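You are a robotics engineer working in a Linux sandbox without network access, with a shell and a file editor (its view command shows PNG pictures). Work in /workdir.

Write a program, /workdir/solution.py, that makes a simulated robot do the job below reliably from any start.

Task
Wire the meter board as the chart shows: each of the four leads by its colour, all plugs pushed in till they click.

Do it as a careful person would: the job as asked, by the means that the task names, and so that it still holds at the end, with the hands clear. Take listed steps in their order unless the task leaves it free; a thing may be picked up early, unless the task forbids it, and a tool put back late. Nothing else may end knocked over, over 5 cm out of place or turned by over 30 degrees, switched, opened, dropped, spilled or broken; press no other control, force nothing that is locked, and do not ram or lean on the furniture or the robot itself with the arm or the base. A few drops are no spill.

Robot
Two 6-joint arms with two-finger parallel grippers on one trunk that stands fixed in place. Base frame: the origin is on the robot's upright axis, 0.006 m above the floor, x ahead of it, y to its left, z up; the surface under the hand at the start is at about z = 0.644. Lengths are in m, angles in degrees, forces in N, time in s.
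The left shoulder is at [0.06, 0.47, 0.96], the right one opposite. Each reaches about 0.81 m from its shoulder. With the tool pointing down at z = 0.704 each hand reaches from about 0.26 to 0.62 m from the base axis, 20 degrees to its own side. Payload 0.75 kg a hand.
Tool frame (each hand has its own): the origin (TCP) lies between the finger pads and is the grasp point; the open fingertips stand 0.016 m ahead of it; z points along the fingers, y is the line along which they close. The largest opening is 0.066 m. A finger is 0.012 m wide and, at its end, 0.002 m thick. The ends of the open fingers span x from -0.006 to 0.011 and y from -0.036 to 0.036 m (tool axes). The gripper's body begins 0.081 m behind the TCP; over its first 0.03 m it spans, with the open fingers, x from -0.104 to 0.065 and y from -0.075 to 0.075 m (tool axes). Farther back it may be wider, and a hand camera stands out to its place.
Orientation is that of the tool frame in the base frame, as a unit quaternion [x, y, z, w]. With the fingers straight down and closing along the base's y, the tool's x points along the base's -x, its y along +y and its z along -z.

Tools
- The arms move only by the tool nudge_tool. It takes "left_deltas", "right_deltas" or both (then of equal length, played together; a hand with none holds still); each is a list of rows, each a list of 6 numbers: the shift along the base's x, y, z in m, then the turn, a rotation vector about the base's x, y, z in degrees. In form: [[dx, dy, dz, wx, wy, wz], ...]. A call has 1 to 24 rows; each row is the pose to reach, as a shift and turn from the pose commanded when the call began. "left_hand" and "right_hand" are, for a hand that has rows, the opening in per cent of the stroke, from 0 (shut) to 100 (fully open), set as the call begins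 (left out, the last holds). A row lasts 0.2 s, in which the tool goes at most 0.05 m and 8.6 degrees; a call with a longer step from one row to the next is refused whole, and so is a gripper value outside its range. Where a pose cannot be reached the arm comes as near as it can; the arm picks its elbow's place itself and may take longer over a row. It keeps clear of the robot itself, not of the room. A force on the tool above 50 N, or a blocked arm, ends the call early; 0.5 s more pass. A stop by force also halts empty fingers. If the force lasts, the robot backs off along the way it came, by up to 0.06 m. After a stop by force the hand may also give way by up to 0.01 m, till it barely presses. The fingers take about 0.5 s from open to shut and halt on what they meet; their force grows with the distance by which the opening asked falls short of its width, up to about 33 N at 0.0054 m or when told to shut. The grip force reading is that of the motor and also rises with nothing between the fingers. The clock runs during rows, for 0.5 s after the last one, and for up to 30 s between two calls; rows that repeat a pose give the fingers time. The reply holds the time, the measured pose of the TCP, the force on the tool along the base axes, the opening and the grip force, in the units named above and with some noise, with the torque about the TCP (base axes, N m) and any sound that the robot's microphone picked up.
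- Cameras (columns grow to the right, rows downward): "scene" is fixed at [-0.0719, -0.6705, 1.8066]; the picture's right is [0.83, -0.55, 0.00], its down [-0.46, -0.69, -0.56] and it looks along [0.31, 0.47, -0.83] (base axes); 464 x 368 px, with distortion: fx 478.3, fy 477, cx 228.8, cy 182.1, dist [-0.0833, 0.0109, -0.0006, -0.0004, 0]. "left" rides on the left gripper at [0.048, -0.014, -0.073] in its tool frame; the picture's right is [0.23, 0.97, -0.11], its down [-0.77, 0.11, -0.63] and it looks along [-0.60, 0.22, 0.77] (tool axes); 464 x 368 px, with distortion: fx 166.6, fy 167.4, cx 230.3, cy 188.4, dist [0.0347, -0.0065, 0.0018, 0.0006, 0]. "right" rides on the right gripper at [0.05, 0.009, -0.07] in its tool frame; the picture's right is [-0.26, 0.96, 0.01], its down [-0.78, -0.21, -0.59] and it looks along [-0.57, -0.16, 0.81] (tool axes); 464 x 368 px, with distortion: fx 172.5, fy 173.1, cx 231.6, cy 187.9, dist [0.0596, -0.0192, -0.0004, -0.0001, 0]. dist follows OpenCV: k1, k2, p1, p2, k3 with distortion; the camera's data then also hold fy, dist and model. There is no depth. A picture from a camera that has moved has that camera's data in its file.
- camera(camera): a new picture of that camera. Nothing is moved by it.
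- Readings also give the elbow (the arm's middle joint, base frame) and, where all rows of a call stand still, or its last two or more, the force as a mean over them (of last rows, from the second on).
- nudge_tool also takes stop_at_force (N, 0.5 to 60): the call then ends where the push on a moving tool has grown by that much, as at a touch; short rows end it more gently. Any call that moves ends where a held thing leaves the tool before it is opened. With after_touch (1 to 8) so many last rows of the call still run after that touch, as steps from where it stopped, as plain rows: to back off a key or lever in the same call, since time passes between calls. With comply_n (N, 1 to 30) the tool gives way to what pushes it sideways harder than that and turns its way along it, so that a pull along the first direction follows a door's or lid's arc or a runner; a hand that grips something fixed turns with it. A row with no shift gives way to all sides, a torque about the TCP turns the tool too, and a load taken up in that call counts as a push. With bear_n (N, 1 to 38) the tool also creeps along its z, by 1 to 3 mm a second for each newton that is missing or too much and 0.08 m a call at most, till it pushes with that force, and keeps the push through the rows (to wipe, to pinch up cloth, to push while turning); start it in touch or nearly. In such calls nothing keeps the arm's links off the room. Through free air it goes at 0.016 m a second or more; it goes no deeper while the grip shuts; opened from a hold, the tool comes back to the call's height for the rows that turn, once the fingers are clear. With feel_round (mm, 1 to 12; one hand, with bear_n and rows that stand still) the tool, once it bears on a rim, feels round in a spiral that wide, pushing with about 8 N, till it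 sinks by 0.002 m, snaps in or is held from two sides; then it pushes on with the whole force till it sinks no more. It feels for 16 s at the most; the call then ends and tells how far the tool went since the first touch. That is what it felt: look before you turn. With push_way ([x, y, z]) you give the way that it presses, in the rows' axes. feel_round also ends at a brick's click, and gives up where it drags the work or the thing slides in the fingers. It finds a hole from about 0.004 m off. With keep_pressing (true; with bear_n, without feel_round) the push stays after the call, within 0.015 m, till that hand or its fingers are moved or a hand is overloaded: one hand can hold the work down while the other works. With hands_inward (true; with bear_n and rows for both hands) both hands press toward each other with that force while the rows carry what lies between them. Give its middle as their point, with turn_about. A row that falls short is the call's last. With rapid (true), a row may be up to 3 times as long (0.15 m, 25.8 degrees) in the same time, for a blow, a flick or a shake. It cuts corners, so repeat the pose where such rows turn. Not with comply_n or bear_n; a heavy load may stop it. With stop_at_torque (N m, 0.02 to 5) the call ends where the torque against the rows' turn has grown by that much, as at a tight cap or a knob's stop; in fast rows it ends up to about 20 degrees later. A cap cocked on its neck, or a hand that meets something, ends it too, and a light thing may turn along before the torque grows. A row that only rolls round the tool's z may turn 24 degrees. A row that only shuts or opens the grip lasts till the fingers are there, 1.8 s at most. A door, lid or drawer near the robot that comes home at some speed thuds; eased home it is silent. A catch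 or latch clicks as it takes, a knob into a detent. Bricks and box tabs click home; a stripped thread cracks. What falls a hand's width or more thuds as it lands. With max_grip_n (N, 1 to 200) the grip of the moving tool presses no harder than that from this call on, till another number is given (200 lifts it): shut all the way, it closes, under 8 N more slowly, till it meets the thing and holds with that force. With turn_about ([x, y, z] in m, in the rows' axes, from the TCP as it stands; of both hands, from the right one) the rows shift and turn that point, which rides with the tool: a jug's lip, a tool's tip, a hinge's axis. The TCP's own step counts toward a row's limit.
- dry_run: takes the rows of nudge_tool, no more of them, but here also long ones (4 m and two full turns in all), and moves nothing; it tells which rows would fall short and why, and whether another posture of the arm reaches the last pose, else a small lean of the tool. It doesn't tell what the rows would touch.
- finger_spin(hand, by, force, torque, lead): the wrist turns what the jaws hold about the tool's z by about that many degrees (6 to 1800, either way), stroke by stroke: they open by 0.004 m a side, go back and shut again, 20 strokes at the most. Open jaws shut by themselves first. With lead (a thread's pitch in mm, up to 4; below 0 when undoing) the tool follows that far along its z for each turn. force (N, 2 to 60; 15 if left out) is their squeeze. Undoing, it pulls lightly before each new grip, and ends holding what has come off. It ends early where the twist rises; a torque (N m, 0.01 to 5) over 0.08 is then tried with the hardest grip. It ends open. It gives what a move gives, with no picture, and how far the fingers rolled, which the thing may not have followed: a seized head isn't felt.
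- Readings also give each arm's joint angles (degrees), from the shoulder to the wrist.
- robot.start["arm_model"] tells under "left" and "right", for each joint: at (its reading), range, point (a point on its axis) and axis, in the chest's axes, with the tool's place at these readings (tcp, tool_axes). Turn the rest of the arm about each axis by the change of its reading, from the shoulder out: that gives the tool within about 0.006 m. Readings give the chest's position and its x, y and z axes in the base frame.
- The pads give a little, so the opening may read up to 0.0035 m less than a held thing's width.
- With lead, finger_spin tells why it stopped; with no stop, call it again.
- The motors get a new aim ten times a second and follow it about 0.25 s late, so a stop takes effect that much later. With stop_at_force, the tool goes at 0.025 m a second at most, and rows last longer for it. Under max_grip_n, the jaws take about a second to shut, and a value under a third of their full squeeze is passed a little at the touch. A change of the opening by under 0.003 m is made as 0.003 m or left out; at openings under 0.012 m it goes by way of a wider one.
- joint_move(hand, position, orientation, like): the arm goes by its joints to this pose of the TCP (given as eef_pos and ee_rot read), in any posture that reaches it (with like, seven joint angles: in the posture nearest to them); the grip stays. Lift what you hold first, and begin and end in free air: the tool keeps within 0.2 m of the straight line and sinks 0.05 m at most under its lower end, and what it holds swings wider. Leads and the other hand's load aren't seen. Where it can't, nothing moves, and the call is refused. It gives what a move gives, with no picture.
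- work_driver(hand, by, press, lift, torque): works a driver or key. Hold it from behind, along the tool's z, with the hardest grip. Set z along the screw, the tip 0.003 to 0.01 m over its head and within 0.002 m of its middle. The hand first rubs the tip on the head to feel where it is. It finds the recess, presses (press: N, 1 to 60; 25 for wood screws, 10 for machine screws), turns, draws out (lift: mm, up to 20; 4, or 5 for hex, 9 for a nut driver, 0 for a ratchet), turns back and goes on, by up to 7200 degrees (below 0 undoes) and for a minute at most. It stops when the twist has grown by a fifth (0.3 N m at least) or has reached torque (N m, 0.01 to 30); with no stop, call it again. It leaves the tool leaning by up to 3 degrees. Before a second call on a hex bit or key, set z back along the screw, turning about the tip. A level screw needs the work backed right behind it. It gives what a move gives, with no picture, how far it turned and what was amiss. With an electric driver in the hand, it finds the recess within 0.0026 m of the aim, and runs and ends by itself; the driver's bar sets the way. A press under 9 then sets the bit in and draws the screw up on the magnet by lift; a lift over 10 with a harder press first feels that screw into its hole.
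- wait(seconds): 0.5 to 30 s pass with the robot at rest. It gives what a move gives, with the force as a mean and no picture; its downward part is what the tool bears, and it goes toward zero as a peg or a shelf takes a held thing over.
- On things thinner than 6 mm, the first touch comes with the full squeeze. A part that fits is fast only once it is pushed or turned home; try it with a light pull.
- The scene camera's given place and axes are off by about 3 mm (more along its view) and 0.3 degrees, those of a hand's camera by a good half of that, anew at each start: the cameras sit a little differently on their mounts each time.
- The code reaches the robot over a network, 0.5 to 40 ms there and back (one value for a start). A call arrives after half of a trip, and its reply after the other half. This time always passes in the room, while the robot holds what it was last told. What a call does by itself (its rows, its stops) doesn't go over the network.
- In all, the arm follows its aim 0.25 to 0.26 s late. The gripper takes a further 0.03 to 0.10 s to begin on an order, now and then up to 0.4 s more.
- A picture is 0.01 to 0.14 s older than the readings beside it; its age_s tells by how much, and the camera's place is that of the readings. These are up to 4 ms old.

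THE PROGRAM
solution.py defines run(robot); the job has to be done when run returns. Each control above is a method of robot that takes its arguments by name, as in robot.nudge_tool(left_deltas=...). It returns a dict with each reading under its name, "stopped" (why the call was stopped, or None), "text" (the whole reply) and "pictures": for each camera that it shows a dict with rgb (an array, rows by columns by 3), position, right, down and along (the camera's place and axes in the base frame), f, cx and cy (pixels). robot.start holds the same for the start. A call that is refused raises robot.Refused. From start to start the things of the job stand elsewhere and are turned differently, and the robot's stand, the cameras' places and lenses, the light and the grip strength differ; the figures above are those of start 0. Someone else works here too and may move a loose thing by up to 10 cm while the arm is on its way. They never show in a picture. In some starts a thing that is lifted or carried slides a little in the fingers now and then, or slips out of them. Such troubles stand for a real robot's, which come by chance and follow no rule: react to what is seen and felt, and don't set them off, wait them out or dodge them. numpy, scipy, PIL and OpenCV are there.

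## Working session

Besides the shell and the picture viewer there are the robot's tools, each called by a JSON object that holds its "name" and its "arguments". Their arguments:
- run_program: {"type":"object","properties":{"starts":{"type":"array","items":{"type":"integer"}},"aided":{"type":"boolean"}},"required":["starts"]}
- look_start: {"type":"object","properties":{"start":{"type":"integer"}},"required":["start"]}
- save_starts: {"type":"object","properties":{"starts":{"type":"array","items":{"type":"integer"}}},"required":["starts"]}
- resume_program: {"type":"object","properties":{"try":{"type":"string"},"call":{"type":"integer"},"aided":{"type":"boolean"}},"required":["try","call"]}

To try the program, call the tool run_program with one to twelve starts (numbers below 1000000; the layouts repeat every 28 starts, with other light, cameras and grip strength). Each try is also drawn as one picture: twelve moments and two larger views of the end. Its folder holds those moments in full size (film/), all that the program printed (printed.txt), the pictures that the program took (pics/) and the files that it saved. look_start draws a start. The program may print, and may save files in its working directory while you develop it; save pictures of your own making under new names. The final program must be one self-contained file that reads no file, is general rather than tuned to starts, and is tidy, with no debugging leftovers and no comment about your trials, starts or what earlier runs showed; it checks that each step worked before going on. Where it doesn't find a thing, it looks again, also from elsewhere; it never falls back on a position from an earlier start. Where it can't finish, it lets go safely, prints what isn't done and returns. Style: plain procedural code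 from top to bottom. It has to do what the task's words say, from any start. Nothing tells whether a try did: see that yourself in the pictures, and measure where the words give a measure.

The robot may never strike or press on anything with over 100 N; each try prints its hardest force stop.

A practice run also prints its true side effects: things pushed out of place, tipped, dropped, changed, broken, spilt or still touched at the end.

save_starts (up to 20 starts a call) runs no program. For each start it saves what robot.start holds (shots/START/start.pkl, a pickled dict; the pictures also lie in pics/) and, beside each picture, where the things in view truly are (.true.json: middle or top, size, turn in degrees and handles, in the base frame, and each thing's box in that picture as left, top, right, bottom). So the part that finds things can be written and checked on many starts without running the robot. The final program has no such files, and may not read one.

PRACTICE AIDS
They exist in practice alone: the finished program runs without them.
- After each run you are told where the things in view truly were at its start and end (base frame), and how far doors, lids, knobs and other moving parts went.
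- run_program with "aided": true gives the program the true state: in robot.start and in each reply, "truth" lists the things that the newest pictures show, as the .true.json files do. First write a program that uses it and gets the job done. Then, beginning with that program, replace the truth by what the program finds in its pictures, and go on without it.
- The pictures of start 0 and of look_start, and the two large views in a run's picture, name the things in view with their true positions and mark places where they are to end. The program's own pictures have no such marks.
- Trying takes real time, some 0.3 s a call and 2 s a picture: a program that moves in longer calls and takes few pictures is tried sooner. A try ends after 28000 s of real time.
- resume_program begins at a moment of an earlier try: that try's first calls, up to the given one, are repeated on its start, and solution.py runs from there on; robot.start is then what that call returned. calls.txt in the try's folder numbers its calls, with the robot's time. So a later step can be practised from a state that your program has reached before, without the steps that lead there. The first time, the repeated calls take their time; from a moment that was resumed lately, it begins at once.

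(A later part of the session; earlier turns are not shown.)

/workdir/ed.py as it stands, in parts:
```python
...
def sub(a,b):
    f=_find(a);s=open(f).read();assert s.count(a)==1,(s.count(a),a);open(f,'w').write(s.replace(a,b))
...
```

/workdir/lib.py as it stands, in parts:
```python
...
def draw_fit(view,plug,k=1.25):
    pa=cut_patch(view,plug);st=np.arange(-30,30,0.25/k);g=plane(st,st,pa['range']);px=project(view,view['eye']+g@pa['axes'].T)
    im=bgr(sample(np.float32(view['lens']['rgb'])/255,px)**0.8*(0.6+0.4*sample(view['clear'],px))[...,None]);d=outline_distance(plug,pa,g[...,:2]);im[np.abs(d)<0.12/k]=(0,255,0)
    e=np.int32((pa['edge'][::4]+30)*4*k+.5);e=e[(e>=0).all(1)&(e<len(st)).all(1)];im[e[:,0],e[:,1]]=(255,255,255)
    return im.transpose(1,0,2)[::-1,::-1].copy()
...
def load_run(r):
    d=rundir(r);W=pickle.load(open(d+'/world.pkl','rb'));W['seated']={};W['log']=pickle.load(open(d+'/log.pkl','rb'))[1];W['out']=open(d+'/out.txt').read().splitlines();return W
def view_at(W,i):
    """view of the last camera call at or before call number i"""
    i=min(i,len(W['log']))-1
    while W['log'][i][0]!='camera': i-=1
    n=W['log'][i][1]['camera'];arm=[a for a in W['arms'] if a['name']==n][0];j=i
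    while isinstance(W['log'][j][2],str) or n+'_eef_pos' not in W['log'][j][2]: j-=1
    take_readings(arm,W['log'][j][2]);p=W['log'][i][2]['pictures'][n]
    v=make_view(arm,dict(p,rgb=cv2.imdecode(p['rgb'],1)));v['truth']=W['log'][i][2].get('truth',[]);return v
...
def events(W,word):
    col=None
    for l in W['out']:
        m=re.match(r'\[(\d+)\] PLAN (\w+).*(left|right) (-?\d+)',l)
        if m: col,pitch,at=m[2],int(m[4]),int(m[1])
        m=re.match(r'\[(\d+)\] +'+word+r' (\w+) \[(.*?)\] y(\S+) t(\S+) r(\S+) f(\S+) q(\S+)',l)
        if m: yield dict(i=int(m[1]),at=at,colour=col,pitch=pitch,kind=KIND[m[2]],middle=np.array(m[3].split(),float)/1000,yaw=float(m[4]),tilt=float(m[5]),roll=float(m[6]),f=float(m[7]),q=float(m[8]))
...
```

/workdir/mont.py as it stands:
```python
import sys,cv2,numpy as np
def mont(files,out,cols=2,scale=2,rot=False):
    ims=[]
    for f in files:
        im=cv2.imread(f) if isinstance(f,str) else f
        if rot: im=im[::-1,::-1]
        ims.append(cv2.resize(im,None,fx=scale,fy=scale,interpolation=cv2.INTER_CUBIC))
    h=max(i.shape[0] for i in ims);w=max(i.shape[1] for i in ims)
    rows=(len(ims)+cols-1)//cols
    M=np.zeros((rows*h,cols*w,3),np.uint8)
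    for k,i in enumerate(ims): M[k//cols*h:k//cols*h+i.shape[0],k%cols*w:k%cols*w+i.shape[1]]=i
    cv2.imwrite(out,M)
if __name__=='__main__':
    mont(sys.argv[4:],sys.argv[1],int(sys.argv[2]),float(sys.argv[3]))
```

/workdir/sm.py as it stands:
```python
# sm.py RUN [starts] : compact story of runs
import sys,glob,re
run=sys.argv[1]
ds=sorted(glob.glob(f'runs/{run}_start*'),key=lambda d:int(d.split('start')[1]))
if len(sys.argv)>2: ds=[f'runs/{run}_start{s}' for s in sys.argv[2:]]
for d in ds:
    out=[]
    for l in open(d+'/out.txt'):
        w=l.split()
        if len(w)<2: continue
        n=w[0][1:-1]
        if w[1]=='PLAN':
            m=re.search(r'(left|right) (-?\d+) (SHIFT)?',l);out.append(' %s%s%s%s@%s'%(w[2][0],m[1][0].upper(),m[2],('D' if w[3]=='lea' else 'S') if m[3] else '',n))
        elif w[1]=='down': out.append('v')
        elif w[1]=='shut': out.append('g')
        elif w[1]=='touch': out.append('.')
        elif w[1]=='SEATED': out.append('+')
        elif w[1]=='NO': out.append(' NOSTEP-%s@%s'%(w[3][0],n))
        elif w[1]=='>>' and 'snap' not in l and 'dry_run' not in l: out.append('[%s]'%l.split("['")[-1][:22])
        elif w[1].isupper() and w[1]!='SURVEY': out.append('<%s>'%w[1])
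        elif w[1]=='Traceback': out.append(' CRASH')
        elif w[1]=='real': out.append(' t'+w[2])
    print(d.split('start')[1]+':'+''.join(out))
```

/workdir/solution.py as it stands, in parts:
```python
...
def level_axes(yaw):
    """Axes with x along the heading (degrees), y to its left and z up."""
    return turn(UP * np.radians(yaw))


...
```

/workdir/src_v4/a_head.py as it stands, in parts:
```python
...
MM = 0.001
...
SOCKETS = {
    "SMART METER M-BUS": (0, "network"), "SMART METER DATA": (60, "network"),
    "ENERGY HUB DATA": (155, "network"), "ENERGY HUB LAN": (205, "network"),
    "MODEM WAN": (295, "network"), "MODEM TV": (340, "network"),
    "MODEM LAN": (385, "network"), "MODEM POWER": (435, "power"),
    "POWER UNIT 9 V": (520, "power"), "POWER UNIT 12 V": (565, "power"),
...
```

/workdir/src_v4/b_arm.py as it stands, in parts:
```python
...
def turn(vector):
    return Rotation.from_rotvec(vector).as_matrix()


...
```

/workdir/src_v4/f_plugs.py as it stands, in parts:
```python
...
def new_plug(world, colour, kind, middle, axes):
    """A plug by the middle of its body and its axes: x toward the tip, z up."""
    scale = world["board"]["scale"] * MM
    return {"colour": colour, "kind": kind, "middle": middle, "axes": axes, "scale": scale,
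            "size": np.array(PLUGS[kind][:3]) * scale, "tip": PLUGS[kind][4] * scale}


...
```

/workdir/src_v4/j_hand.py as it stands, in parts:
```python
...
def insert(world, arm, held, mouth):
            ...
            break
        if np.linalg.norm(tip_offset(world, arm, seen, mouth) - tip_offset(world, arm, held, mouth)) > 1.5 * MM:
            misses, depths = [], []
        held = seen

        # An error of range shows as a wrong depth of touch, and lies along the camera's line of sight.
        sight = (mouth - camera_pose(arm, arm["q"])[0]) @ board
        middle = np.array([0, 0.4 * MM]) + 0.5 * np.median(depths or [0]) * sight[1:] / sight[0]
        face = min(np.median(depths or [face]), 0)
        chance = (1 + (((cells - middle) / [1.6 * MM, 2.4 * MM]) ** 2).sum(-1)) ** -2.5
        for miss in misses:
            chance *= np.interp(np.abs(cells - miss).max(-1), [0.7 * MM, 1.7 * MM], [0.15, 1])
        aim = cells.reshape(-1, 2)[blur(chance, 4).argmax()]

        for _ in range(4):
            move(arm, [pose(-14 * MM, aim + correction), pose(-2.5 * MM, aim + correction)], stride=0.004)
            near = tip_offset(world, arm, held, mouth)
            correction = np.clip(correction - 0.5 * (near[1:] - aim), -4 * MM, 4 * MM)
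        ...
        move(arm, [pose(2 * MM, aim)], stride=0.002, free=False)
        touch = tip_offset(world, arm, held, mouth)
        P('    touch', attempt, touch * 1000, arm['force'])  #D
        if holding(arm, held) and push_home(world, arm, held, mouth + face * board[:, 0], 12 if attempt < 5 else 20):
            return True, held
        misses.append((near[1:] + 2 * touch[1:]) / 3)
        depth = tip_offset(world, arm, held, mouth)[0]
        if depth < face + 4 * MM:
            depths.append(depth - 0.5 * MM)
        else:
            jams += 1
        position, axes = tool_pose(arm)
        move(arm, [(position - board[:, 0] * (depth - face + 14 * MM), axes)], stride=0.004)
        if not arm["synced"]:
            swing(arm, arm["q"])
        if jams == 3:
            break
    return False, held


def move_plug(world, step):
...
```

```bash
cd /workdir && cp final_v1.py solution.py && python3 sm.py 024 | cut -c1-330; cat > pu.py <<'E'
from lib import *
# one line per touch that did not click: truth of the plug relative to its final place (in, left, up), believed depth
W=load_run(sys.argv[1]);ax=level_axes(W['board']['yaw']);cur=[]
def plugs(i,c): return [t for t in W['log'][i-1][2].get('truth',[]) if c in t['name'] and 'plug' in t['name']]
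def flush():
    if len(cur)>4:
        i=cur[0][0];tcp=np.array(W['log'][i-1][2][hand+'_eef_pos']);s=''
        F=[t['centre'] for j in range(len(W['log'])-40,len(W['log'])) if not isinstance(W['log'][j-1][2],str) for t in plugs(j,col)];fin=np.array(min(F,key=lambda c:np.linalg.norm(c-tcp)))
        for j,f,d,fx in cur:
            T=plugs(j,col);t=min(T,key=lambda t:np.linalg.norm(t['centre']-tcp));o=(t['centre']-fin)@ax*1000
            s+=' %.0f/%.0f:%.1f(%.0f)'%(f,-fx,d,o[0])
        print(i,col,hand[0],ok,'lat',o[1:].round(),'tilt',t['tilt']-90,'|',s)
for l in W['out']:
    m=re.match(r'\[(\d+)\] +push (\S+) \[ *(\S+) .*\] \[ *(\S+) .*\] (True|False)',l)
    if m: cur.append((int(m[1]),float(m[2]),float(m[3]),float(m[4])));ok=m[5]
    elif '>>' not in l: flush();cur=[]
    m=re.match(r'\[(\d+)\] PLAN (\w+).*(left|right)',l)
    if m: col,hand=m[2],m[3]
E
python3 pu.py 024_224; python3 pu.py 024_205 | grep False
```

```text
200: pR12@110vvg.+ pR7@139vg..+ rR22@180vg.+ rR10D@208vg rR12@225vg..+ bL12@263vg.+ bL10S@290vg bR17@312vg.+ yL7@343vg.+ yL47@374vg.+ t446
205: pR0S@110vg pR12@130vvg...+ pR12@179vg... pR7@232vg......+ rR17@304vg.+ rR17@337vg.+ bR22@371vg.+ bL22@405vg.+ yL17@437vvg.+ yL17@466vg.+ t566
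224: pR7@110vg.. pR7@155vg.+ pR7@182vg..+ rR12@215vg. rR17@246vg.+ rR7@274vg..+ bL22@311vg.+ bR30D@341vg bR17@356vg.+ yL22@385vg.+ yL17@412vg.... yL12@467vg. yL22@499vg. yL7@538vg.+ t630
137 purple r False lat [-0. -5.] tilt 20 |  4/10:2.6(-4) 8/18:3.8(-3) 12/21:4.6(-2) 16/23:6.8(-2) 18/24:8.5(-2) 19/27:10.3(-2) 20/25:12.2(-2)
298 red r True lat [0. 0.] tilt 0 |  4/9:2.2(-7) 6/13:2.7(-6) 10/14:4.0(-5) 14/14:7.7(-1) 15/19:9.2(0)
519 yellow l False lat [ 0. -9.] tilt 35 |  4/17:-4.7(2) 8/16:-4.0(3) 12/20:-1.2(5) 14/22:-0.2(5) 18/24:2.2(6) 19/25:4.6(6) 20/28:6.6(6) 22/30:9.2(7)
555 yellow l True lat [0. 1.] tilt 1 |  4/10:0.3(-2) 8/14:3.0(0) 10/18:3.0(0) 14/25:3.3(0) 18/29:4.9(1) 19/29:5.4(2) 23/29:10.0(6)
211 purple r False lat [-0. -4.] tilt 11 |  4/17:0.6(-8) 8/21:1.3(-8) 12/24:3.5(-5) 14/28:3.8(-5) 18/14:4.0(-5) 22/17:4.5(-5) 26/23:6.0(-5) 30/35:10.9(-5) 31/36:14.4(-5) 32/40:17.5(-5)
```

```bash
cd /workdir && cat > t26.py <<'E'
from lib import *
r,a,b,col=sys.argv[1],int(sys.argv[2]),int(sys.argv[3]),sys.argv[4]
W=load_run(r);ax=level_axes(W['board']['yaw']);ims=[]
def plugs(i): return [t for t in W['log'][i-1][2].get('truth',[]) if col in t['name'] and 'plug' in t['name']]
F=[t['centre'] for j in range(len(W['log'])-22,len(W['log'])) if not isinstance(W['log'][j-1][2],str) for t in plugs(j)]
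H={e['i']:e for e in events(W,'held')}
for l in W['out']:
    m=re.match(r'\[(\d+)\] +(PLAN|held|wide|touch|shut|SEAT)',l)
    if m and a<=int(m[1])<=b:
        i=int(m[1]);s=''
        if m[2]=='PLAN': hand=re.search('left|right',l)[0]
        if m[2] in('held','touch'):
            j=i
            while hand+'_eef_pos' not in W['log'][j-1][2]: j-=1
            tcp=np.array(W['log'][j-1][2][hand+'_eef_pos']);t=min(plugs(i),key=lambda t:np.linalg.norm(t['centre']-tcp));fin=np.array(min(F,key=lambda c:np.linalg.norm(c-tcp)))
            s='TRUE %s tilt %.0f'%(((t['centre']-fin)@ax*1000).round(),t['tilt']-90)
        if m[2]=='held':
            e=H[i];ims.append(draw_fit(view_at(W,i),new_plug(W,e['colour'],e['kind'],e['middle'],level_axes(e['yaw'])@turn([0,-np.radians(e['tilt']),0])),.8))
        print(re.sub(r' +',' ',l[:l.rindex('[')] if m[2]=='touch' else l[:6]+re.sub(r'\[.*?\]','',l[6:]) if m[2]!='shut' else l[:6]+' shut '+l[l.rindex('['):]),s)
mont(ims,'v/a.png',8,1)
E
python3 t26.py 024_224 412 565 yellow;
```

```text
[412] PLAN yellow net y42 t0 r-3 f0.99 q0.82 left 17 SMART METER DATA -0.33 
[421] shut [ 1.69 -0.71 11.26] 
[426] held net y-2 t-0 r0 f0.99 q0.76  TRUE [-22.   0.  -5.] tilt 1
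[428] touch 0 [-4. -1.42 0.31]  TRUE [-11.  -0.  -3.] tilt 1
[434] held net y-2 t-0 r0 f0.99 q0.73  TRUE [-20.   1.  -4.] tilt 5
[437] touch 1 [-1.6 -0.51 0.73]  TRUE [-9. -0. -2.] tilt 5
[443] held net y-2 t0 r1 f0.99 q0.75  TRUE [-21.  -1.  -1.] tilt 5
[445] touch 2 [-3.38 1.1 -4.34]  TRUE [-11.   2.  -7.] tilt 5
[450] held net y-1 t-1 r1 f0.99 q0.77  TRUE [-21.   2.  -9.] tilt 5
[452] touch 3 [-1.48 -0.39 -0.98]  TRUE [-9. -0. -3.] tilt 8
[457] wide net y-2 t-0 r0 f0.99 q0.58 | net y-2 t11 r0 f0.99 q0.82 
[457] held net y-2 t11 r0 f0.99 q0.82  TRUE [-22.   0.  -5.] tilt 13
[467] PLAN yellow net y20 t0 r2 f0.99 q0.86 left 12 SMART METER DATA -0.26 
[476] shut [ 0.15 0.98 11.24] 
[481] held net y-2 t-0 r0 f0.99 q0.77  TRUE [-21.   0.  -4.] tilt 1
[483] touch 0 [-4.15 -0.32 -2.29]  TRUE [-11.   1.  -5.] tilt 4
[489] wide net y-2 t-0 r1 f0.99 q0.49 | net y-2 t8 r1 f0.99 q0.82 
[489] held net y-2 t8 r1 f0.99 q0.82  TRUE [-21.   0.  -4.] tilt 12
[499] PLAN yellow net y22 t0 r1 f0.98 q0.82 left 22 SMART METER DATA -0.1 
[509] shut [ 3.5 1.27 13.29] 
[514] held net y-1 t0 r0 f0.99 q0.74  TRUE [-20.   1.  -6.] tilt 10
[518] touch 0 [-5.36 -0.42 -3.47]  TRUE [-11.   1.  -7.] tilt 12
[528] wide net y-2 t-1 r1 f0.98 q0.47 | net y-2 t29 r1 f0.99 q0.88 
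[528] held net y-2 t29 r1 f0.99 q0.88  TRUE [-27.   1. -10.] tilt 35
[538] PLAN yellow net y24 t-0 r-0 f0.99 q0.82 left 7 SMART METER DATA 0.01 
[547] shut [-2.4 2.7 11.4] 
[552] wide net y-1 t0 r0 f0.99 q0.67 | net y-1 t4 r0 f0.99 q0.80 
[552] held net y-1 t4 r0 f0.99 q0.80  TRUE [-24.   0.  -3.] tilt 10
[554] touch 0 [-0.95 0.07 0.18]  TRUE [-9. -0. -2.] tilt 5
[561] SEATED SMART METER DATA left 7  
```

```bash
cd /workdir && cat > t27.py <<'E'
from lib import *
R=[]
for f in sorted(glob.glob('runs/01[2-9]_start*/out.txt')+glob.glob('runs/02*_start*/out.txt')):
    for l in open(f):
        if 'PLAN' in l: n=0
        n=n+1 if 'touch' in l else globals().get('n',0)
        m=re.search(r'SEATED (.*) (left|right) (\d+) \[(.*)\]',l)
        if m: R.append((f[5:-8],m[1],int(m[3]),np.array(m[4].split(),float),n))
X=np.array([r[3] for r in R]);print(len(X),X.mean(0),X.std(0),np.corrcoef(X.T)[0],np.polyfit(X[:,0],X[:,2],1),np.bincount([r[4] for r in R]))
for lo,hi in((-9,-3),(-3,-2),(-2,-1),(-1,1),(1,2),(2,9)):
    k=(X[:,0]>=lo)&(X[:,0]<hi);print(lo,hi,k.sum(),X[k].mean(0),X[k].std(0))
for name in SOCKETS:
    k=np.array([r[1]==name for r in R])
    if k.any(): print(name,X[k].mean(0),X[k].std(0))
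for r in R:
    if r[0][:3]=='024' and r[0][-3:]!='200': print(r)
E
python3 t27.py
```

```text
460 [-0.97  0.16  0.28] [1.55 0.46 0.9 ] [ 1.   -0.11 -0.61] [-0.35 -0.06] [  0 380  61  15   1   2   1]
-9 -3 36 [-3.68  0.35  1.56] [0.49 0.61 0.84]
-3 -2 63 [-2.49  0.09  0.91] [0.25 0.38 0.82]
-2 -1 136 [-1.51  0.21  0.44] [0.3  0.42 0.59]
-1 1 189 [-0.17  0.12 -0.1 ] [0.55 0.43 0.61]
1 2 20 [ 1.4   0.11 -0.74] [0.29 0.48 0.73]
2 9 16 [ 3.36  0.06 -0.55] [1.66 0.78 1.42]
SMART METER DATA [-1.3  -0.05  0.43] [1.74 0.37 0.86]
ENERGY HUB DATA [-1.41  0.02  0.48] [1.21 0.41 0.68]
ENERGY HUB LAN [-0.28  0.27  0.15] [0.99 0.45 0.62]
MODEM LAN [0.1  0.06 0.03] [1.83 0.58 0.79]
MODEM POWER [-1.07  0.02 -0.25] [1.21 0.44 0.65]
POWER UNIT 12 V [-0.78  0.22  0.12] [1.53 0.4  0.92]
POWER UNIT USB [-1.36  0.3   0.48] [1.2  0.37 0.99]
BOILER LINK USB [-1.53  0.42  0.8 ] [1.71 0.42 1.13]
('024_start205', 'BOILER LINK USB', 12, array([ 1.46, -0.08,  1.52]), 3)
('024_start205', 'POWER UNIT USB', 7, array([ 2.62, -0.57,  3.12]), 6)
('024_start205', 'POWER UNIT 12 V', 17, array([ 5.55, -0.57, -0.11]), 1)
('024_start205', 'MODEM POWER', 17, array([-3.31, -0.66,  0.75]), 1)
('024_start205', 'MODEM LAN', 22, array([ 0.91, -1.05,  1.31]), 1)
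('024_start205', 'ENERGY HUB LAN', 22, array([-0.62,  0.13,  0.19]), 1)
('024_start205', 'SMART METER DATA', 17, array([-3.27, -0.03,  1.38]), 1)
('024_start205', 'ENERGY HUB DATA', 17, array([-1.57, -0.05,  0.49]), 1)
('024_start224', 'POWER UNIT USB', 7, array([ 0.18,  0.16, -0.61]), 1)
('024_start224', 'BOILER LINK USB', 7, array([-3.01,  0.67,  1.95]), 2)
('024_start224', 'MODEM POWER', 17, array([-1.45,  0.09,  0.4 ]), 1)
('024_start224', 'POWER UNIT 12 V', 7, array([-2.63, -0.1 ,  2.97]), 2)
('024_start224', 'ENERGY HUB LAN', 22, array([-0.49, -0.29, -0.07]), 1)
('024_start224', 'MODEM LAN', 17, array([-1.02,  0.48,  1.12]), 1)
('024_start224', 'ENERGY HUB DATA', 22, array([-1.23,  0.09,  0.46]), 1)
('024_start224', 'SMART METER DATA', 7, array([-2.38, -0.4 ,  1.63]), 1)
```

```bash
cd /workdir && cat > t28.py <<'E'
from lib import *
A=[];SL=[]
for f in sorted(glob.glob('runs/01[2-9]_start*/out.txt')+glob.glob('runs/02*_start*/out.txt')):
    R=[]
    for l in open(f):
        m=re.search(r'(touch|push) (\S+) \[ *(\S+) .*\] \[ *(\S+) .*\]',l)
        if m and m[1]=='touch': f0=float(m[4]);top=0
        if m and m[1]=='push': top=max(top,f0-float(m[4]))
        if 'SEATED' in l: R.append(top)
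    if R: A.append((np.median(R),max(R)))
print(np.percentile(A,[5,50,90,100],axis=0).T)
E
python3 t28.py; cat > e1.py <<'E'
from ed import *
sub('''        face = min(np.median(depths or [face]), 0)
''','')
sub('''            depths.append(depth - 0.5 * MM)
''','''            depths.append(depth - 0.5 * MM)
            face = min(np.median(depths), 0)
''')
sub('''        if jams == 3:
            break
''','''        if jams == 3:
            break
    # The next grip starts from the place that these touches have shown.
    mouth += board @ [0.7, 0, -0.3] * (face + 0.5 * MM)
''')
E
python3 e1.py; sed -n '/^def insert/,/^def move_plug/p' src/j_hand.py | grep -v '#D'; python3 build.py dev
```

```text
[[ 4.6  10.95 13.8  18.55]
 [ 8.9  17.3  25.5  42.9 ]]
def insert(world, arm, held, mouth):
    """Feel the held plug into a socket and push it home; give whether it clicked, and how it is held."""
    board = level_axes(world["board"]["yaw"])
    cells = plane(*[np.arange(-7, 7.1, 0.2) * MM] * 2, 0)[..., :2]
    misses, depths, correction, face, jams = [], [], np.zeros(2), -0.5 * MM, 0

    def pose(depth, offset=(0, 0)):
        return pose_for(held, at_socket(world, held, mouth, np.r_[face + depth, offset]))

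    if not travel(arm, pose(-0.024), pose(0)[0][2] + 0.02):
        return False, held
    move(arm, [pose(-14 * MM)], stride=0.005)
    for attempt in range(11):
        seen = check_held(arm, held)
        if seen is None or not held_well(world, arm, seen):
            break
        if np.linalg.norm(tip_offset(world, arm, seen, mouth) - tip_offset(world, arm, held, mouth)) > 1.5 * MM:
            misses, depths = [], []
        held = seen

        # An error of range shows as a wrong depth of touch, and lies along the camera's line of sight.
        sight = (mouth - camera_pose(arm, arm["q"])[0]) @ board
        middle = np.array([0, 0.4 * MM]) + 0.5 * np.median(depths or [0]) * sight[1:] / sight[0]
        chance = (1 + (((cells - middle) / [1.6 * MM, 2.4 * MM]) ** 2).sum(-1)) ** -2.5
        for miss in misses:
            chance *= np.interp(np.abs(cells - miss).max(-1), [0.7 * MM, 1.7 * MM], [0.15, 1])
        aim = cells.reshape(-1, 2)[blur(chance, 4).argmax()]

        for _ in range(4):
            move(arm, [pose(-14 * MM, aim + correction), pose(-2.5 * MM, aim + correction)], stride=0.004)
            near = tip_offset(world, arm, held, mouth)
            correction = np.clip(correction - 0.5 * (near[1:] - aim), -4 * MM, 4 * MM)
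            if np.abs(near[1:] - aim).max() < 1.2 * MM:
                break
        move(arm, [pose(2 * MM, aim)], stride=0.002, free=False)
        touch = tip_offset(world, arm, held, mouth)
        if holding(arm, held) and push_home(world, arm, held, mouth + face * board[:, 0], 12 if attempt < 5 else 20):
            return True, held
        misses.append((near[1:] + 2 * touch[1:]) / 3)
        depth = tip_offset(world, arm, held, mouth)[0]
        if depth < face + 4 * MM:
            depths.append(depth - 0.5 * MM)
            face = min(np.median(depths), 0)
        else:
            jams += 1
        position, axes = tool_pose(arm)
        move(arm, [(position - board[:, 0] * (depth - face + 14 * MM), axes)], stride=0.004)
        if not arm["synced"]:
            swing(arm, arm["q"])
        if jams == 3:
            break
    # The next grip starts from the place that these touches have shown.
    mouth += board @ [0.7, 0, -0.3] * (face + 0.5 * MM)
    return False, held


def move_plug(world, step):
1625 lines
```

```bash
cd /workdir && ls && diff -r src src_v4; cat build.py; cat ends.py | head -60
```

```text
build.py
ck.py
cm.py
cmv.py
cv.py
devwrap.py
e1.py
ed.py
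ends.py
exp_base.py
exp_ctl.py
exp_main.py
fault.py
final_v1.py
fing.py
ht.py
kin.py
lib.py
lp.py
mk.py
mkset.py
mont.py
mp.py
ortho.py
pics
plot.py
pu.py
runs
sfm.py
sfm2.py
shots
sm.py
so.py
solution.py
src
src_v1
src_v2
src_v3
src_v4
st.py
start0
t1.py
t10.py
t11.py
t12.py
t13.py
t14.py
t15.py
t16.py
t17.py
t18.py
t19.py
t2.py
t20.py
t21.py
t22.py
t23.py
t24.py
t25.py
t26.py
t27.py
t28.py
t3.py
t4.py
t5.py
t6.py
t7.py
t8.py
t9.py
th0.py
tr.py
v
diff -r src/j_hand.py src_v4/j_hand.py
211a212
>         face = min(np.median(depths or [face]), 0)
233d233
<             face = min(np.median(depths), 0)
242,243d241
<     # The next grip starts from the place that these touches have shown.
<     mouth += board @ [0.7, 0, -0.3] * (face + 0.5 * MM)
import glob,sys
# build.py dev|final [main file]
mode=sys.argv[1];main=sys.argv[2] if len(sys.argv)>2 else 'src/z_main.py'
s=''.join(open(f).read() for f in sorted(glob.glob('src/[a-y]_*.py'))+[main])
if mode=='final': s=''.join(l for l in s.splitlines(True) if not l.rstrip().endswith('#D'))
else: s+=open('devwrap.py').read()
compile(s,'solution.py','exec');open('solution.py','w').write(s);print(len(s.splitlines()),'lines')
import glob,sys,cv2,numpy as np
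from mont import mont
ims=[]
for d in sorted(glob.glob(f'runs/{sys.argv[1]}_start*')):
    for f in sorted(glob.glob(d+'/pics/*.png'))[-8:]:
        im=cv2.imread(f)[::-1,::-1];x=205 if 'right' in f else 262
        im=im[150:270,x-48:x+48].copy();ims.append(im)
    cv2.putText(ims[-8],d[-3:],(1,12),0,.45,(0,255,0))
mont(ims,'v/a.png',16,1)
```

```bash
cd /workdir && cp final_v1.py solution.py && sed -n 150,300p src/j_hand.py; cat src/z_main.py
```

```text
def press(arm, pose, way, force):
    """Aim at a pose just ahead and lean on the joints so that the tool pushes this way with about this force."""
    q = solve(arm, *pose, arm["q"])[0]
    sag, lag = arm["lag"].T
    torques = true_chain(arm, q)[2][:3].T @ way * force
    return send(arm, [q - sag + lag * np.clip((q - arm["q"]) / 0.001, -1, 1) + torques / STIFFNESS])


def tip_offset(world, arm, held, mouth):
    """Where the held plug's tip is from the socket's mouth: inward, left, up."""
    plug = in_hand(arm, held)
    tip = plug["middle"] + plug["axes"][:, 0] * (plug["size"][0] / 2 + plug["tip"])
    return (tip - mouth) @ level_axes(world["board"]["yaw"])


def push_home(world, arm, held, mouth, trial_force):
    """Push ever harder until the plug clicks; give up at the trial force unless its tip has gone in."""
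    way, axes = level_axes(world["board"]["yaw"])[:, 0], tool_pose(arm)[1]
    tip = touch = tip_offset(world, arm, held, mouth)
    force = 4.0
    while force < 37 and not arm["clicked"]:
        done = press(arm, (tool_pose(arm)[0] + way * 2 * MM, axes), way, force)
        gain, tip = tip_offset(world, arm, held, mouth)[0] - tip[0], tip_offset(world, arm, held, mouth)
        P('      push', force, tip * 1000, arm['force'], arm['clicked'])  #D
        on_face = tip[0] < 3 * MM and gain < 0.6 * MM and force >= trial_force
        astray = tip[0] > held["tip"] + 7 * MM or np.linalg.norm(tip[1:] - touch[1:]) > 4.5 * MM
        if on_face or astray or not done or np.linalg.norm(arm["force"]) > 43:
            break
        force += 1.5 if gain > 1.5 * MM else 4.0
    return arm["clicked"]


def held_well(world, arm, held):
    """Whether the plug, held like this, can go all the way into a socket before the fingers meet the device."""
    home = pose_for(held, at_socket(world, held, world["board"]["first"], [held["tip"], 0, 0]))
    pitch = np.degrees(np.arcsin(held["axes"][2, 0]))
    return 2 < pitch < 55 and room_for(world, [home], arm["width"])[0] > -1.2 * MM


def insert(world, arm, held, mouth):
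    """Feel the held plug into a socket and push it home; give whether it clicked, and how it is held."""
    board = level_axes(world["board"]["yaw"])
    cells = plane(*[np.arange(-7, 7.1, 0.2) * MM] * 2, 0)[..., :2]
    misses, depths, correction, face, jams = [], [], np.zeros(2), -0.5 * MM, 0

    def pose(depth, offset=(0, 0)):
        return pose_for(held, at_socket(world, held, mouth, np.r_[face + depth, offset]))

    if not travel(arm, pose(-0.024), pose(0)[0][2] + 0.02):
        return False, held
    move(arm, [pose(-14 * MM)], stride=0.005)
    for attempt in range(11):
        seen = check_held(arm, held)
        if seen is None or not held_well(world, arm, seen):
            break
        if np.linalg.norm(tip_offset(world, arm, seen, mouth) - tip_offset(world, arm, held, mouth)) > 1.5 * MM:
            misses, depths = [], []
        held = seen

        # An error of range shows as a wrong depth of touch, and lies along the camera's line of sight.
        sight = (mouth - camera_pose(arm, arm["q"])[0]) @ board
        middle = np.array([0, 0.4 * MM]) + 0.5 * np.median(depths or [0]) * sight[1:] / sight[0]
        chance = (1 + (((cells - middle) / [1.6 * MM, 2.4 * MM]) ** 2).sum(-1)) ** -2.5
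        for miss in misses:
            chance *= np.interp(np.abs(cells - miss).max(-1), [0.7 * MM, 1.7 * MM], [0.15, 1])
        aim = cells.reshape(-1, 2)[blur(chance, 4).argmax()]

        for _ in range(4):
            move(arm, [pose(-14 * MM, aim + correction), pose(-2.5 * MM, aim + correction)], stride=0.004)
            near = tip_offset(world, arm, held, mouth)
            correction = np.clip(correction - 0.5 * (near[1:] - aim), -4 * MM, 4 * MM)
            P('      near', aim * 1000, near * 1000, correction * 1000)  #D
            if np.abs(near[1:] - aim).max() < 1.2 * MM:
                break
        move(arm, [pose(2 * MM, aim)], stride=0.002, free=False)
        touch = tip_offset(world, arm, held, mouth)
        P('    touch', attempt, touch * 1000, arm['force'])  #D
        if holding(arm, held) and push_home(world, arm, held, mouth + face * board[:, 0], 12 if attempt < 5 else 20):
            return True, held
        misses.append((near[1:] + 2 * touch[1:]) / 3)
        depth = tip_offset(world, arm, held, mouth)[0]
        if depth < face + 4 * MM:
            depths.append(depth - 0.5 * MM)
            face = min(np.median(depths), 0)
        else:
            jams += 1
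        position, axes = tool_pose(arm)
        move(arm, [(position - board[:, 0] * (depth - face + 14 * MM), axes)], stride=0.004)
        if not arm["synced"]:
            swing(arm, arm["q"])
        if jams == 3:
            break
    # The next grip starts from the place that these touches have shown.
    mouth += board @ [0.7, 0, -0.3] * (face + 0.5 * MM)
    return False, held


def move_plug(world, step):
    """Take a plug into its socket, or to a better place on the table; tell whether it could be taken."""
    arm, name, plug, goal = step["arm"], step["socket"], step["plug"], step["goal"]
    if step["direct"] and mouth_of(world, arm, name) is None:
        return False
    held = pick(world, arm, plug, step["pitch"])
    if held is None:
        return False
    lift_out(world, arm)
    if step["direct"]:
        if held["kind"] != SOCKETS[name][1]:
            name = next(other for other in CHART[plug["colour"]] if other != name)
        yaw = world["board"]["yaw"]
        goal = laid(world, plug, socket_guess(world, name) - level_axes(yaw)[:, 0] * 0.08, yaw)
    plug["middle"], mouth = goal["middle"], world["mouths"].get((name, arm["name"]))
    if step["direct"] and mouth is not None and held["firm"] and not held["on_side"]:
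        clicked, held = insert(world, arm, held, mouth)
        if clicked or not holding(arm, held):
            P('SEATED' if clicked else 'SLIPPED', name, arm['name'], step['pitch'], (tip_offset(world, arm, held, mouth) - [held['tip'], 0, 0]) * 1000)  #D
            let_go(world, arm)
            world["seated"][name] = dict(at_socket(world, held, mouth, [held["tip"], 0, 0]), step=step, clicked=clicked)
            if clicked or check_seated(world, name):
                world["loose"][plug["colour"]] = [end for end in world["loose"][plug["colour"]] if end is not plug]
            return True
    if holding(arm, held):
        lay_down(arm, held, goal)
    let_go(world, arm, wide=True)
    return True


def push_again(world, arm, plug, pitch, name):
    """Take a plug that hangs in its socket and push it home; tell whether it clicked."""
    pose, mouth = grip_pose(plug, pitch), world["mouths"][name, arm["name"]]
    if not travel(arm, raised(pose, 0.04), pose[0][2] + 0.06, 45):
        return False
    lower(arm, pose)
    set_fingers(arm, 0)
    clicked = arm["clicked"] or (holding(arm, plug) and push_home(world, arm, as_held(arm, plug), mouth, 30))
    P('AGAIN', name, clicked)  #D
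    let_go(world, arm)
    return clicked


def check_seated(world, name):
    """Tell whether a plug is in its socket; push it home if it has not clicked or has come part of the way out."""
    seated = world["seated"].pop(name)
    arm, pitch = seated["step"]["arm"], seated["step"]["pitch"]
    take_turn(world, arm)
    views, plug = [], None
    for stand in ((60, 0, 65), (45, 0, 40)):
        views += look_at_socket(world, arm, name, [stand])
        if views:
            plug = fit_plug(seated, views, np.array([4, 1, 0.7, 1, 1, 2, 0.1, 0.3, 0.3]))
            out = (seated["middle"] - plug["middle"]) @ seated["axes"][:, 0]


# ---------------------------------------------------------------- the job

def plugs_in_the_way(world, colour):
    """How much this lead, once it is wired, would lie over the loose plugs of the others."""
    middle = between_sockets(world, colour)[1]
    return sum(np.interp(abs(plug["middle"][1] - middle), [0.07, 0.14], [1, 0])
               for other in CHART if other != colour for plug in world["loose"][other])


def wire_lead(world, colour):
    """Plug in both ends of a lead, looking anew before each step."""
    for _ in range(8):
        if not open_sockets(world, colour):
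            return
        plugs, views = search_lead(world, colour)
        step = choose_step(world, plugs, colour, views) if plugs else None
        if step is None:
            P('NO STEP', colour)  #D
            return
        P('PLAN', colour, dsc(step['part']), step['arm']['name'], step['pitch'], step['socket'] if step['direct'] else 'SHIFT ' + dsc(step['goal']), round(step['cost'], 2))  #D
        world["steps"].append(step)
        if not (move_plug if step["part"] is step["plug"] else pull_lead)(world, step):
            world["setbacks"].append(step["part"]["middle"])


def unfinished(world):
    return [(colour, name) for colour in CHART for name in CHART[colour]
            if name not in world["seated"] or not world["seated"][name]["clicked"]]


def wire_board(world):
    """Wire the leads, the one that covers the fewest others first; then check every plug and redo what is amiss."""
    above = [view for view in world["views"] if view["eye"][2] > world["table"] + 0.16]
    world["loose"] = {colour: find_plugs(world, above, colour) for colour in CHART}
    for _ in range(4):
        waiting = list(CHART)
        while waiting:
            waiting.sort(key=lambda colour: plugs_in_the_way(world, colour))
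            wire_lead(world, waiting.pop(0))
        for name in sorted(world["seated"], key=SOCKETS.get):
            check_seated(world, name)
        if not unfinished(world):
            return


def run(robot):
    arms = [make_arm(robot, name) for name in ("left", "right")]
    world = {"arms": arms, "views": [], "pairs": [], "mouths": {}, "seated": {}, "setbacks": [], "steps": [],
             "table": min(arm["tcp"][2] for arm in arms) - 0.3}
    globals()['W'] = world  #D
    if survey_table(world) and survey_board(world) and survey_sockets(world):
        P('SURVEY', round(world['table'], 4), {k: np.round(v, 3).tolist() for k, v in world['board'].items()})  #D
        wire_board(world)
    else:
        print("The meter board was not found.")
    for arm in arms:
        park(world, arm)
    missing = [f"{colour} lead to {name}" for colour, name in unfinished(world)]
    print("Not plugged in: " + ", ".join(missing) if missing else "All four leads are plugged in.")
```

```bash
cd /workdir && python3 build.py dev && ls runs | tail -5 && cat sm.py && sed -n 1,40p src/a_*.py
```

```text
1625 lines
023_start226
023_start227
024_start200
024_start205
024_start224
# sm.py RUN [starts] : compact story of runs
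import sys,glob,re
run=sys.argv[1]
ds=sorted(glob.glob(f'runs/{run}_start*'),key=lambda d:int(d.split('start')[1]))
if len(sys.argv)>2: ds=[f'runs/{run}_start{s}' for s in sys.argv[2:]]
for d in ds:
    out=[]
    for l in open(d+'/out.txt'):
        w=l.split()
        if len(w)<2: continue
        n=w[0][1:-1]
        if w[1]=='PLAN':
            m=re.search(r'(left|right) (-?\d+) (SHIFT)?',l);out.append(' %s%s%s%s@%s'%(w[2][0],m[1][0].upper(),m[2],('D' if w[3]=='lea' else 'S') if m[3] else '',n))
        elif w[1]=='down': out.append('v')
        elif w[1]=='shut': out.append('g')
        elif w[1]=='touch': out.append('.')
        elif w[1]=='SEATED': out.append('+')
        elif w[1]=='NO': out.append(' NOSTEP-%s@%s'%(w[3][0],n))
        elif w[1]=='>>' and 'snap' not in l and 'dry_run' not in l: out.append('[%s]'%l.split("['")[-1][:22])
        elif w[1].isupper() and w[1]!='SURVEY': out.append('<%s>'%w[1])
        elif w[1]=='Traceback': out.append(' CRASH')
        elif w[1]=='real': out.append(' t'+w[2])
    print(d.split('start')[1]+':'+''.join(out))
"""Wire the meter board: plug each of the four leads into the two sockets that the chart gives it."""
import itertools

import cv2
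import numpy as np
from scipy.optimize import least_squares
from scipy.spatial import ConvexHull
from scipy.spatial.transform import Rotation

MM = 0.001
UP = np.array([0.0, 0.0, 1.0])

# The board's sockets from left to right: distance from the first one (mm at scale 1) and kind.
SOCKETS = {
    "SMART METER M-BUS": (0, "network"), "SMART METER DATA": (60, "network"),
    "ENERGY HUB DATA": (155, "network"), "ENERGY HUB LAN": (205, "network"),
    "MODEM WAN": (295, "network"), "MODEM TV": (340, "network"),
    "MODEM LAN": (385, "network"), "MODEM POWER": (435, "power"),
    "POWER UNIT 9 V": (520, "power"), "POWER UNIT 12 V": (565, "power"),
    "POWER UNIT USB": (610, "usb"), "BOILER LINK USB": (710, "small usb"),
}
CHART = {
    "yellow": ("SMART METER DATA", "ENERGY HUB DATA"),
    "blue": ("ENERGY HUB LAN", "MODEM LAN"),
    "red": ("MODEM POWER", "POWER UNIT 12 V"),
    "purple": ("POWER UNIT USB", "BOILER LINK USB"),
}

JOINTS = [0, 1, 3, 4, 5, 6]  # the readings that belong to the six moving joints
STRAIGHT_ELBOW = np.radians(16)
STIFFNESS = np.array([150.0, 330.0, 330.0, 60.0, 240.0, 60.0])  # N m per radian
FRICTION_LAG = np.radians([0.22, 1.15, 0.45, 0.25, 0.3, 0.28])  # how far a moving joint trails its aim
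# Likely size of an arm's errors: joint offsets, sag, shift of its base, turn of its camera.
ERROR_SPREAD = np.array([0.02, 0.008, 0.008, 0.06, 0.03, 0.04] + [0.007] * 4 + [0.004] * 3 + [0.004] * 3)

STROKE = 0.066
# One finger in tool axes (mm, y counted from its pad): three sharp outline edges, and two blocks that cover it.
FINGER_EDGES = np.array([[[-22.61, 5.93, -44.13], [-2.35, 0.34, 13.07]],
                         [[-1.6, 0.0, 15.62], [6.68, 0.0, 15.68]],
                         [[8.59, 3.15, 14.54], [15.51, 17.27, -19.13]]])
```

{"name": "run_program", "arguments": {"starts": [224], "aided": true}}

```text
start 224: the program ran to its end; ended at 437 s after 433 calls; force stops 0; side effects: none; picture: runs/025_start224/film.png
truly, at the start (base frame, m): yellow patch lead middle [0.305, 0.216, 0.647]; yellow network plug middle [0.385, 0.275, 0.651], turned -76.0 degrees; yellow network plug middle [0.408, 0.228, 0.651], turned -65.0 degrees; blue patch lead middle [0.309, 0.04, 0.647]; blue network plug middle [0.385, 0.108, 0.651], turned -66.0 degrees; blue network plug middle [0.405, 0.059, 0.651], turned -83.0 degrees; red patch lead middle [0.289, -0.009, 0.649]; red power plug middle [0.395, -0.033, 0.65], turned -150.0 degrees; red power plug middle [0.341, -0.083, 0.65], turned -107.0 degrees; purple patch lead middle [0.29, -0.354, 0.647]; purple usb plug middle [0.341, -0.238, 0.649], turned -33.0 degrees; purple small usb plug middle [0.387, -0.359, 0.65], turned -49.0 degrees; wiring chart middle [0.703, -0.194, 0.766], turned -94.0 degrees
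truly, at the end (base frame, m): yellow patch lead middle [0.373, 0.162, 0.662]; yellow network plug middle [0.472, 0.204, 0.679], turned -92.0 degrees; yellow network plug middle [0.469, 0.116, 0.68], turned -92.0 degrees; blue patch lead middle [0.375, -0.017, 0.664]; blue network plug middle [0.467, 0.07, 0.681], turned -92.0 degrees; blue network plug middle [0.462, -0.096, 0.679], turned -93.0 degrees; red patch lead middle [0.364, -0.209, 0.662]; red power plug middle [0.459, -0.142, 0.679], turned -92.0 degrees; red power plug middle [0.455, -0.263, 0.679], turned -92.0 degrees; purple patch lead middle [0.359, -0.346, 0.662]; purple usb plug middle [0.453, -0.304, 0.679], turned -92.0 degrees; purple small usb plug middle [0.452, -0.397, 0.681], turned -91.0 degrees
All four leads are plugged in.
```

```bash
cd /workdir && python3 sm.py 024; python3 sm.py 025; cp final_v1.py solution.py; md5sum solution.py final_v1.py
```

```text
200: pR12@110vvg.+ pR7@139vg..+ rR22@180vg.+ rR10D@208vg rR12@225vg..+ bL12@263vg.+ bL10S@290vg bR17@312vg.+ yL7@343vg.+ yL47@374vg.+ t446
205: pR0S@110vg pR12@130vvg...+ pR12@179vg... pR7@232vg......+ rR17@304vg.+ rR17@337vg.+ bR22@371vg.+ bL22@405vg.+ yL17@437vvg.+ yL17@466vg.+ t566
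224: pR7@110vg.. pR7@155vg.+ pR7@182vg..+ rR12@215vg. rR17@246vg.+ rR7@274vg..+ bL22@311vg.+ bR30D@341vg bR17@356vg.+ yL22@385vg.+ yL17@412vg.... yL12@467vg. yL22@499vg. yL7@538vg.+ t630
224: pR7@110vg.+ pR7@136vg. pR7@173vg..+ rR12@206vg.+ rR17@237vg..+ bL22@274vg.+ bR30D@306vg bR17@322vg.+ yL22@351vg.+ yL17@380vg.+ t448
688b746b5d51cbf0018a19a9b34d8f04  solution.py
688b746b5d51cbf0018a19a9b34d8f04  final_v1.py
```

{"name": "save_starts", "arguments": {"starts": [987654,500001,123456,31337,777777,250250,64000,9001]}}

```text
shots/987654: start.pkl, pics/000_scene.true.json, pics/000_right.true.json, pics/000_left.true.json
shots/500001: start.pkl, pics/000_scene.true.json, pics/000_right.true.json, pics/000_left.true.json
shots/123456: start.pkl, pics/000_scene.true.json, pics/000_right.true.json, pics/000_left.true.json
shots/31337: start.pkl, pics/000_scene.true.json, pics/000_right.true.json, pics/000_left.true.json
shots/777777: start.pkl, pics/000_scene.true.json, pics/000_right.true.json, pics/000_left.true.json
shots/250250: start.pkl, pics/000_scene.true.json, pics/000_right.true.json, pics/000_left.true.json
shots/64000: start.pkl, pics/000_scene.true.json, pics/000_right.true.json, pics/000_left.true.json
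shots/9001: start.pkl, pics/000_scene.true.json, pics/000_right.true.json, pics/000_left.true.json
```

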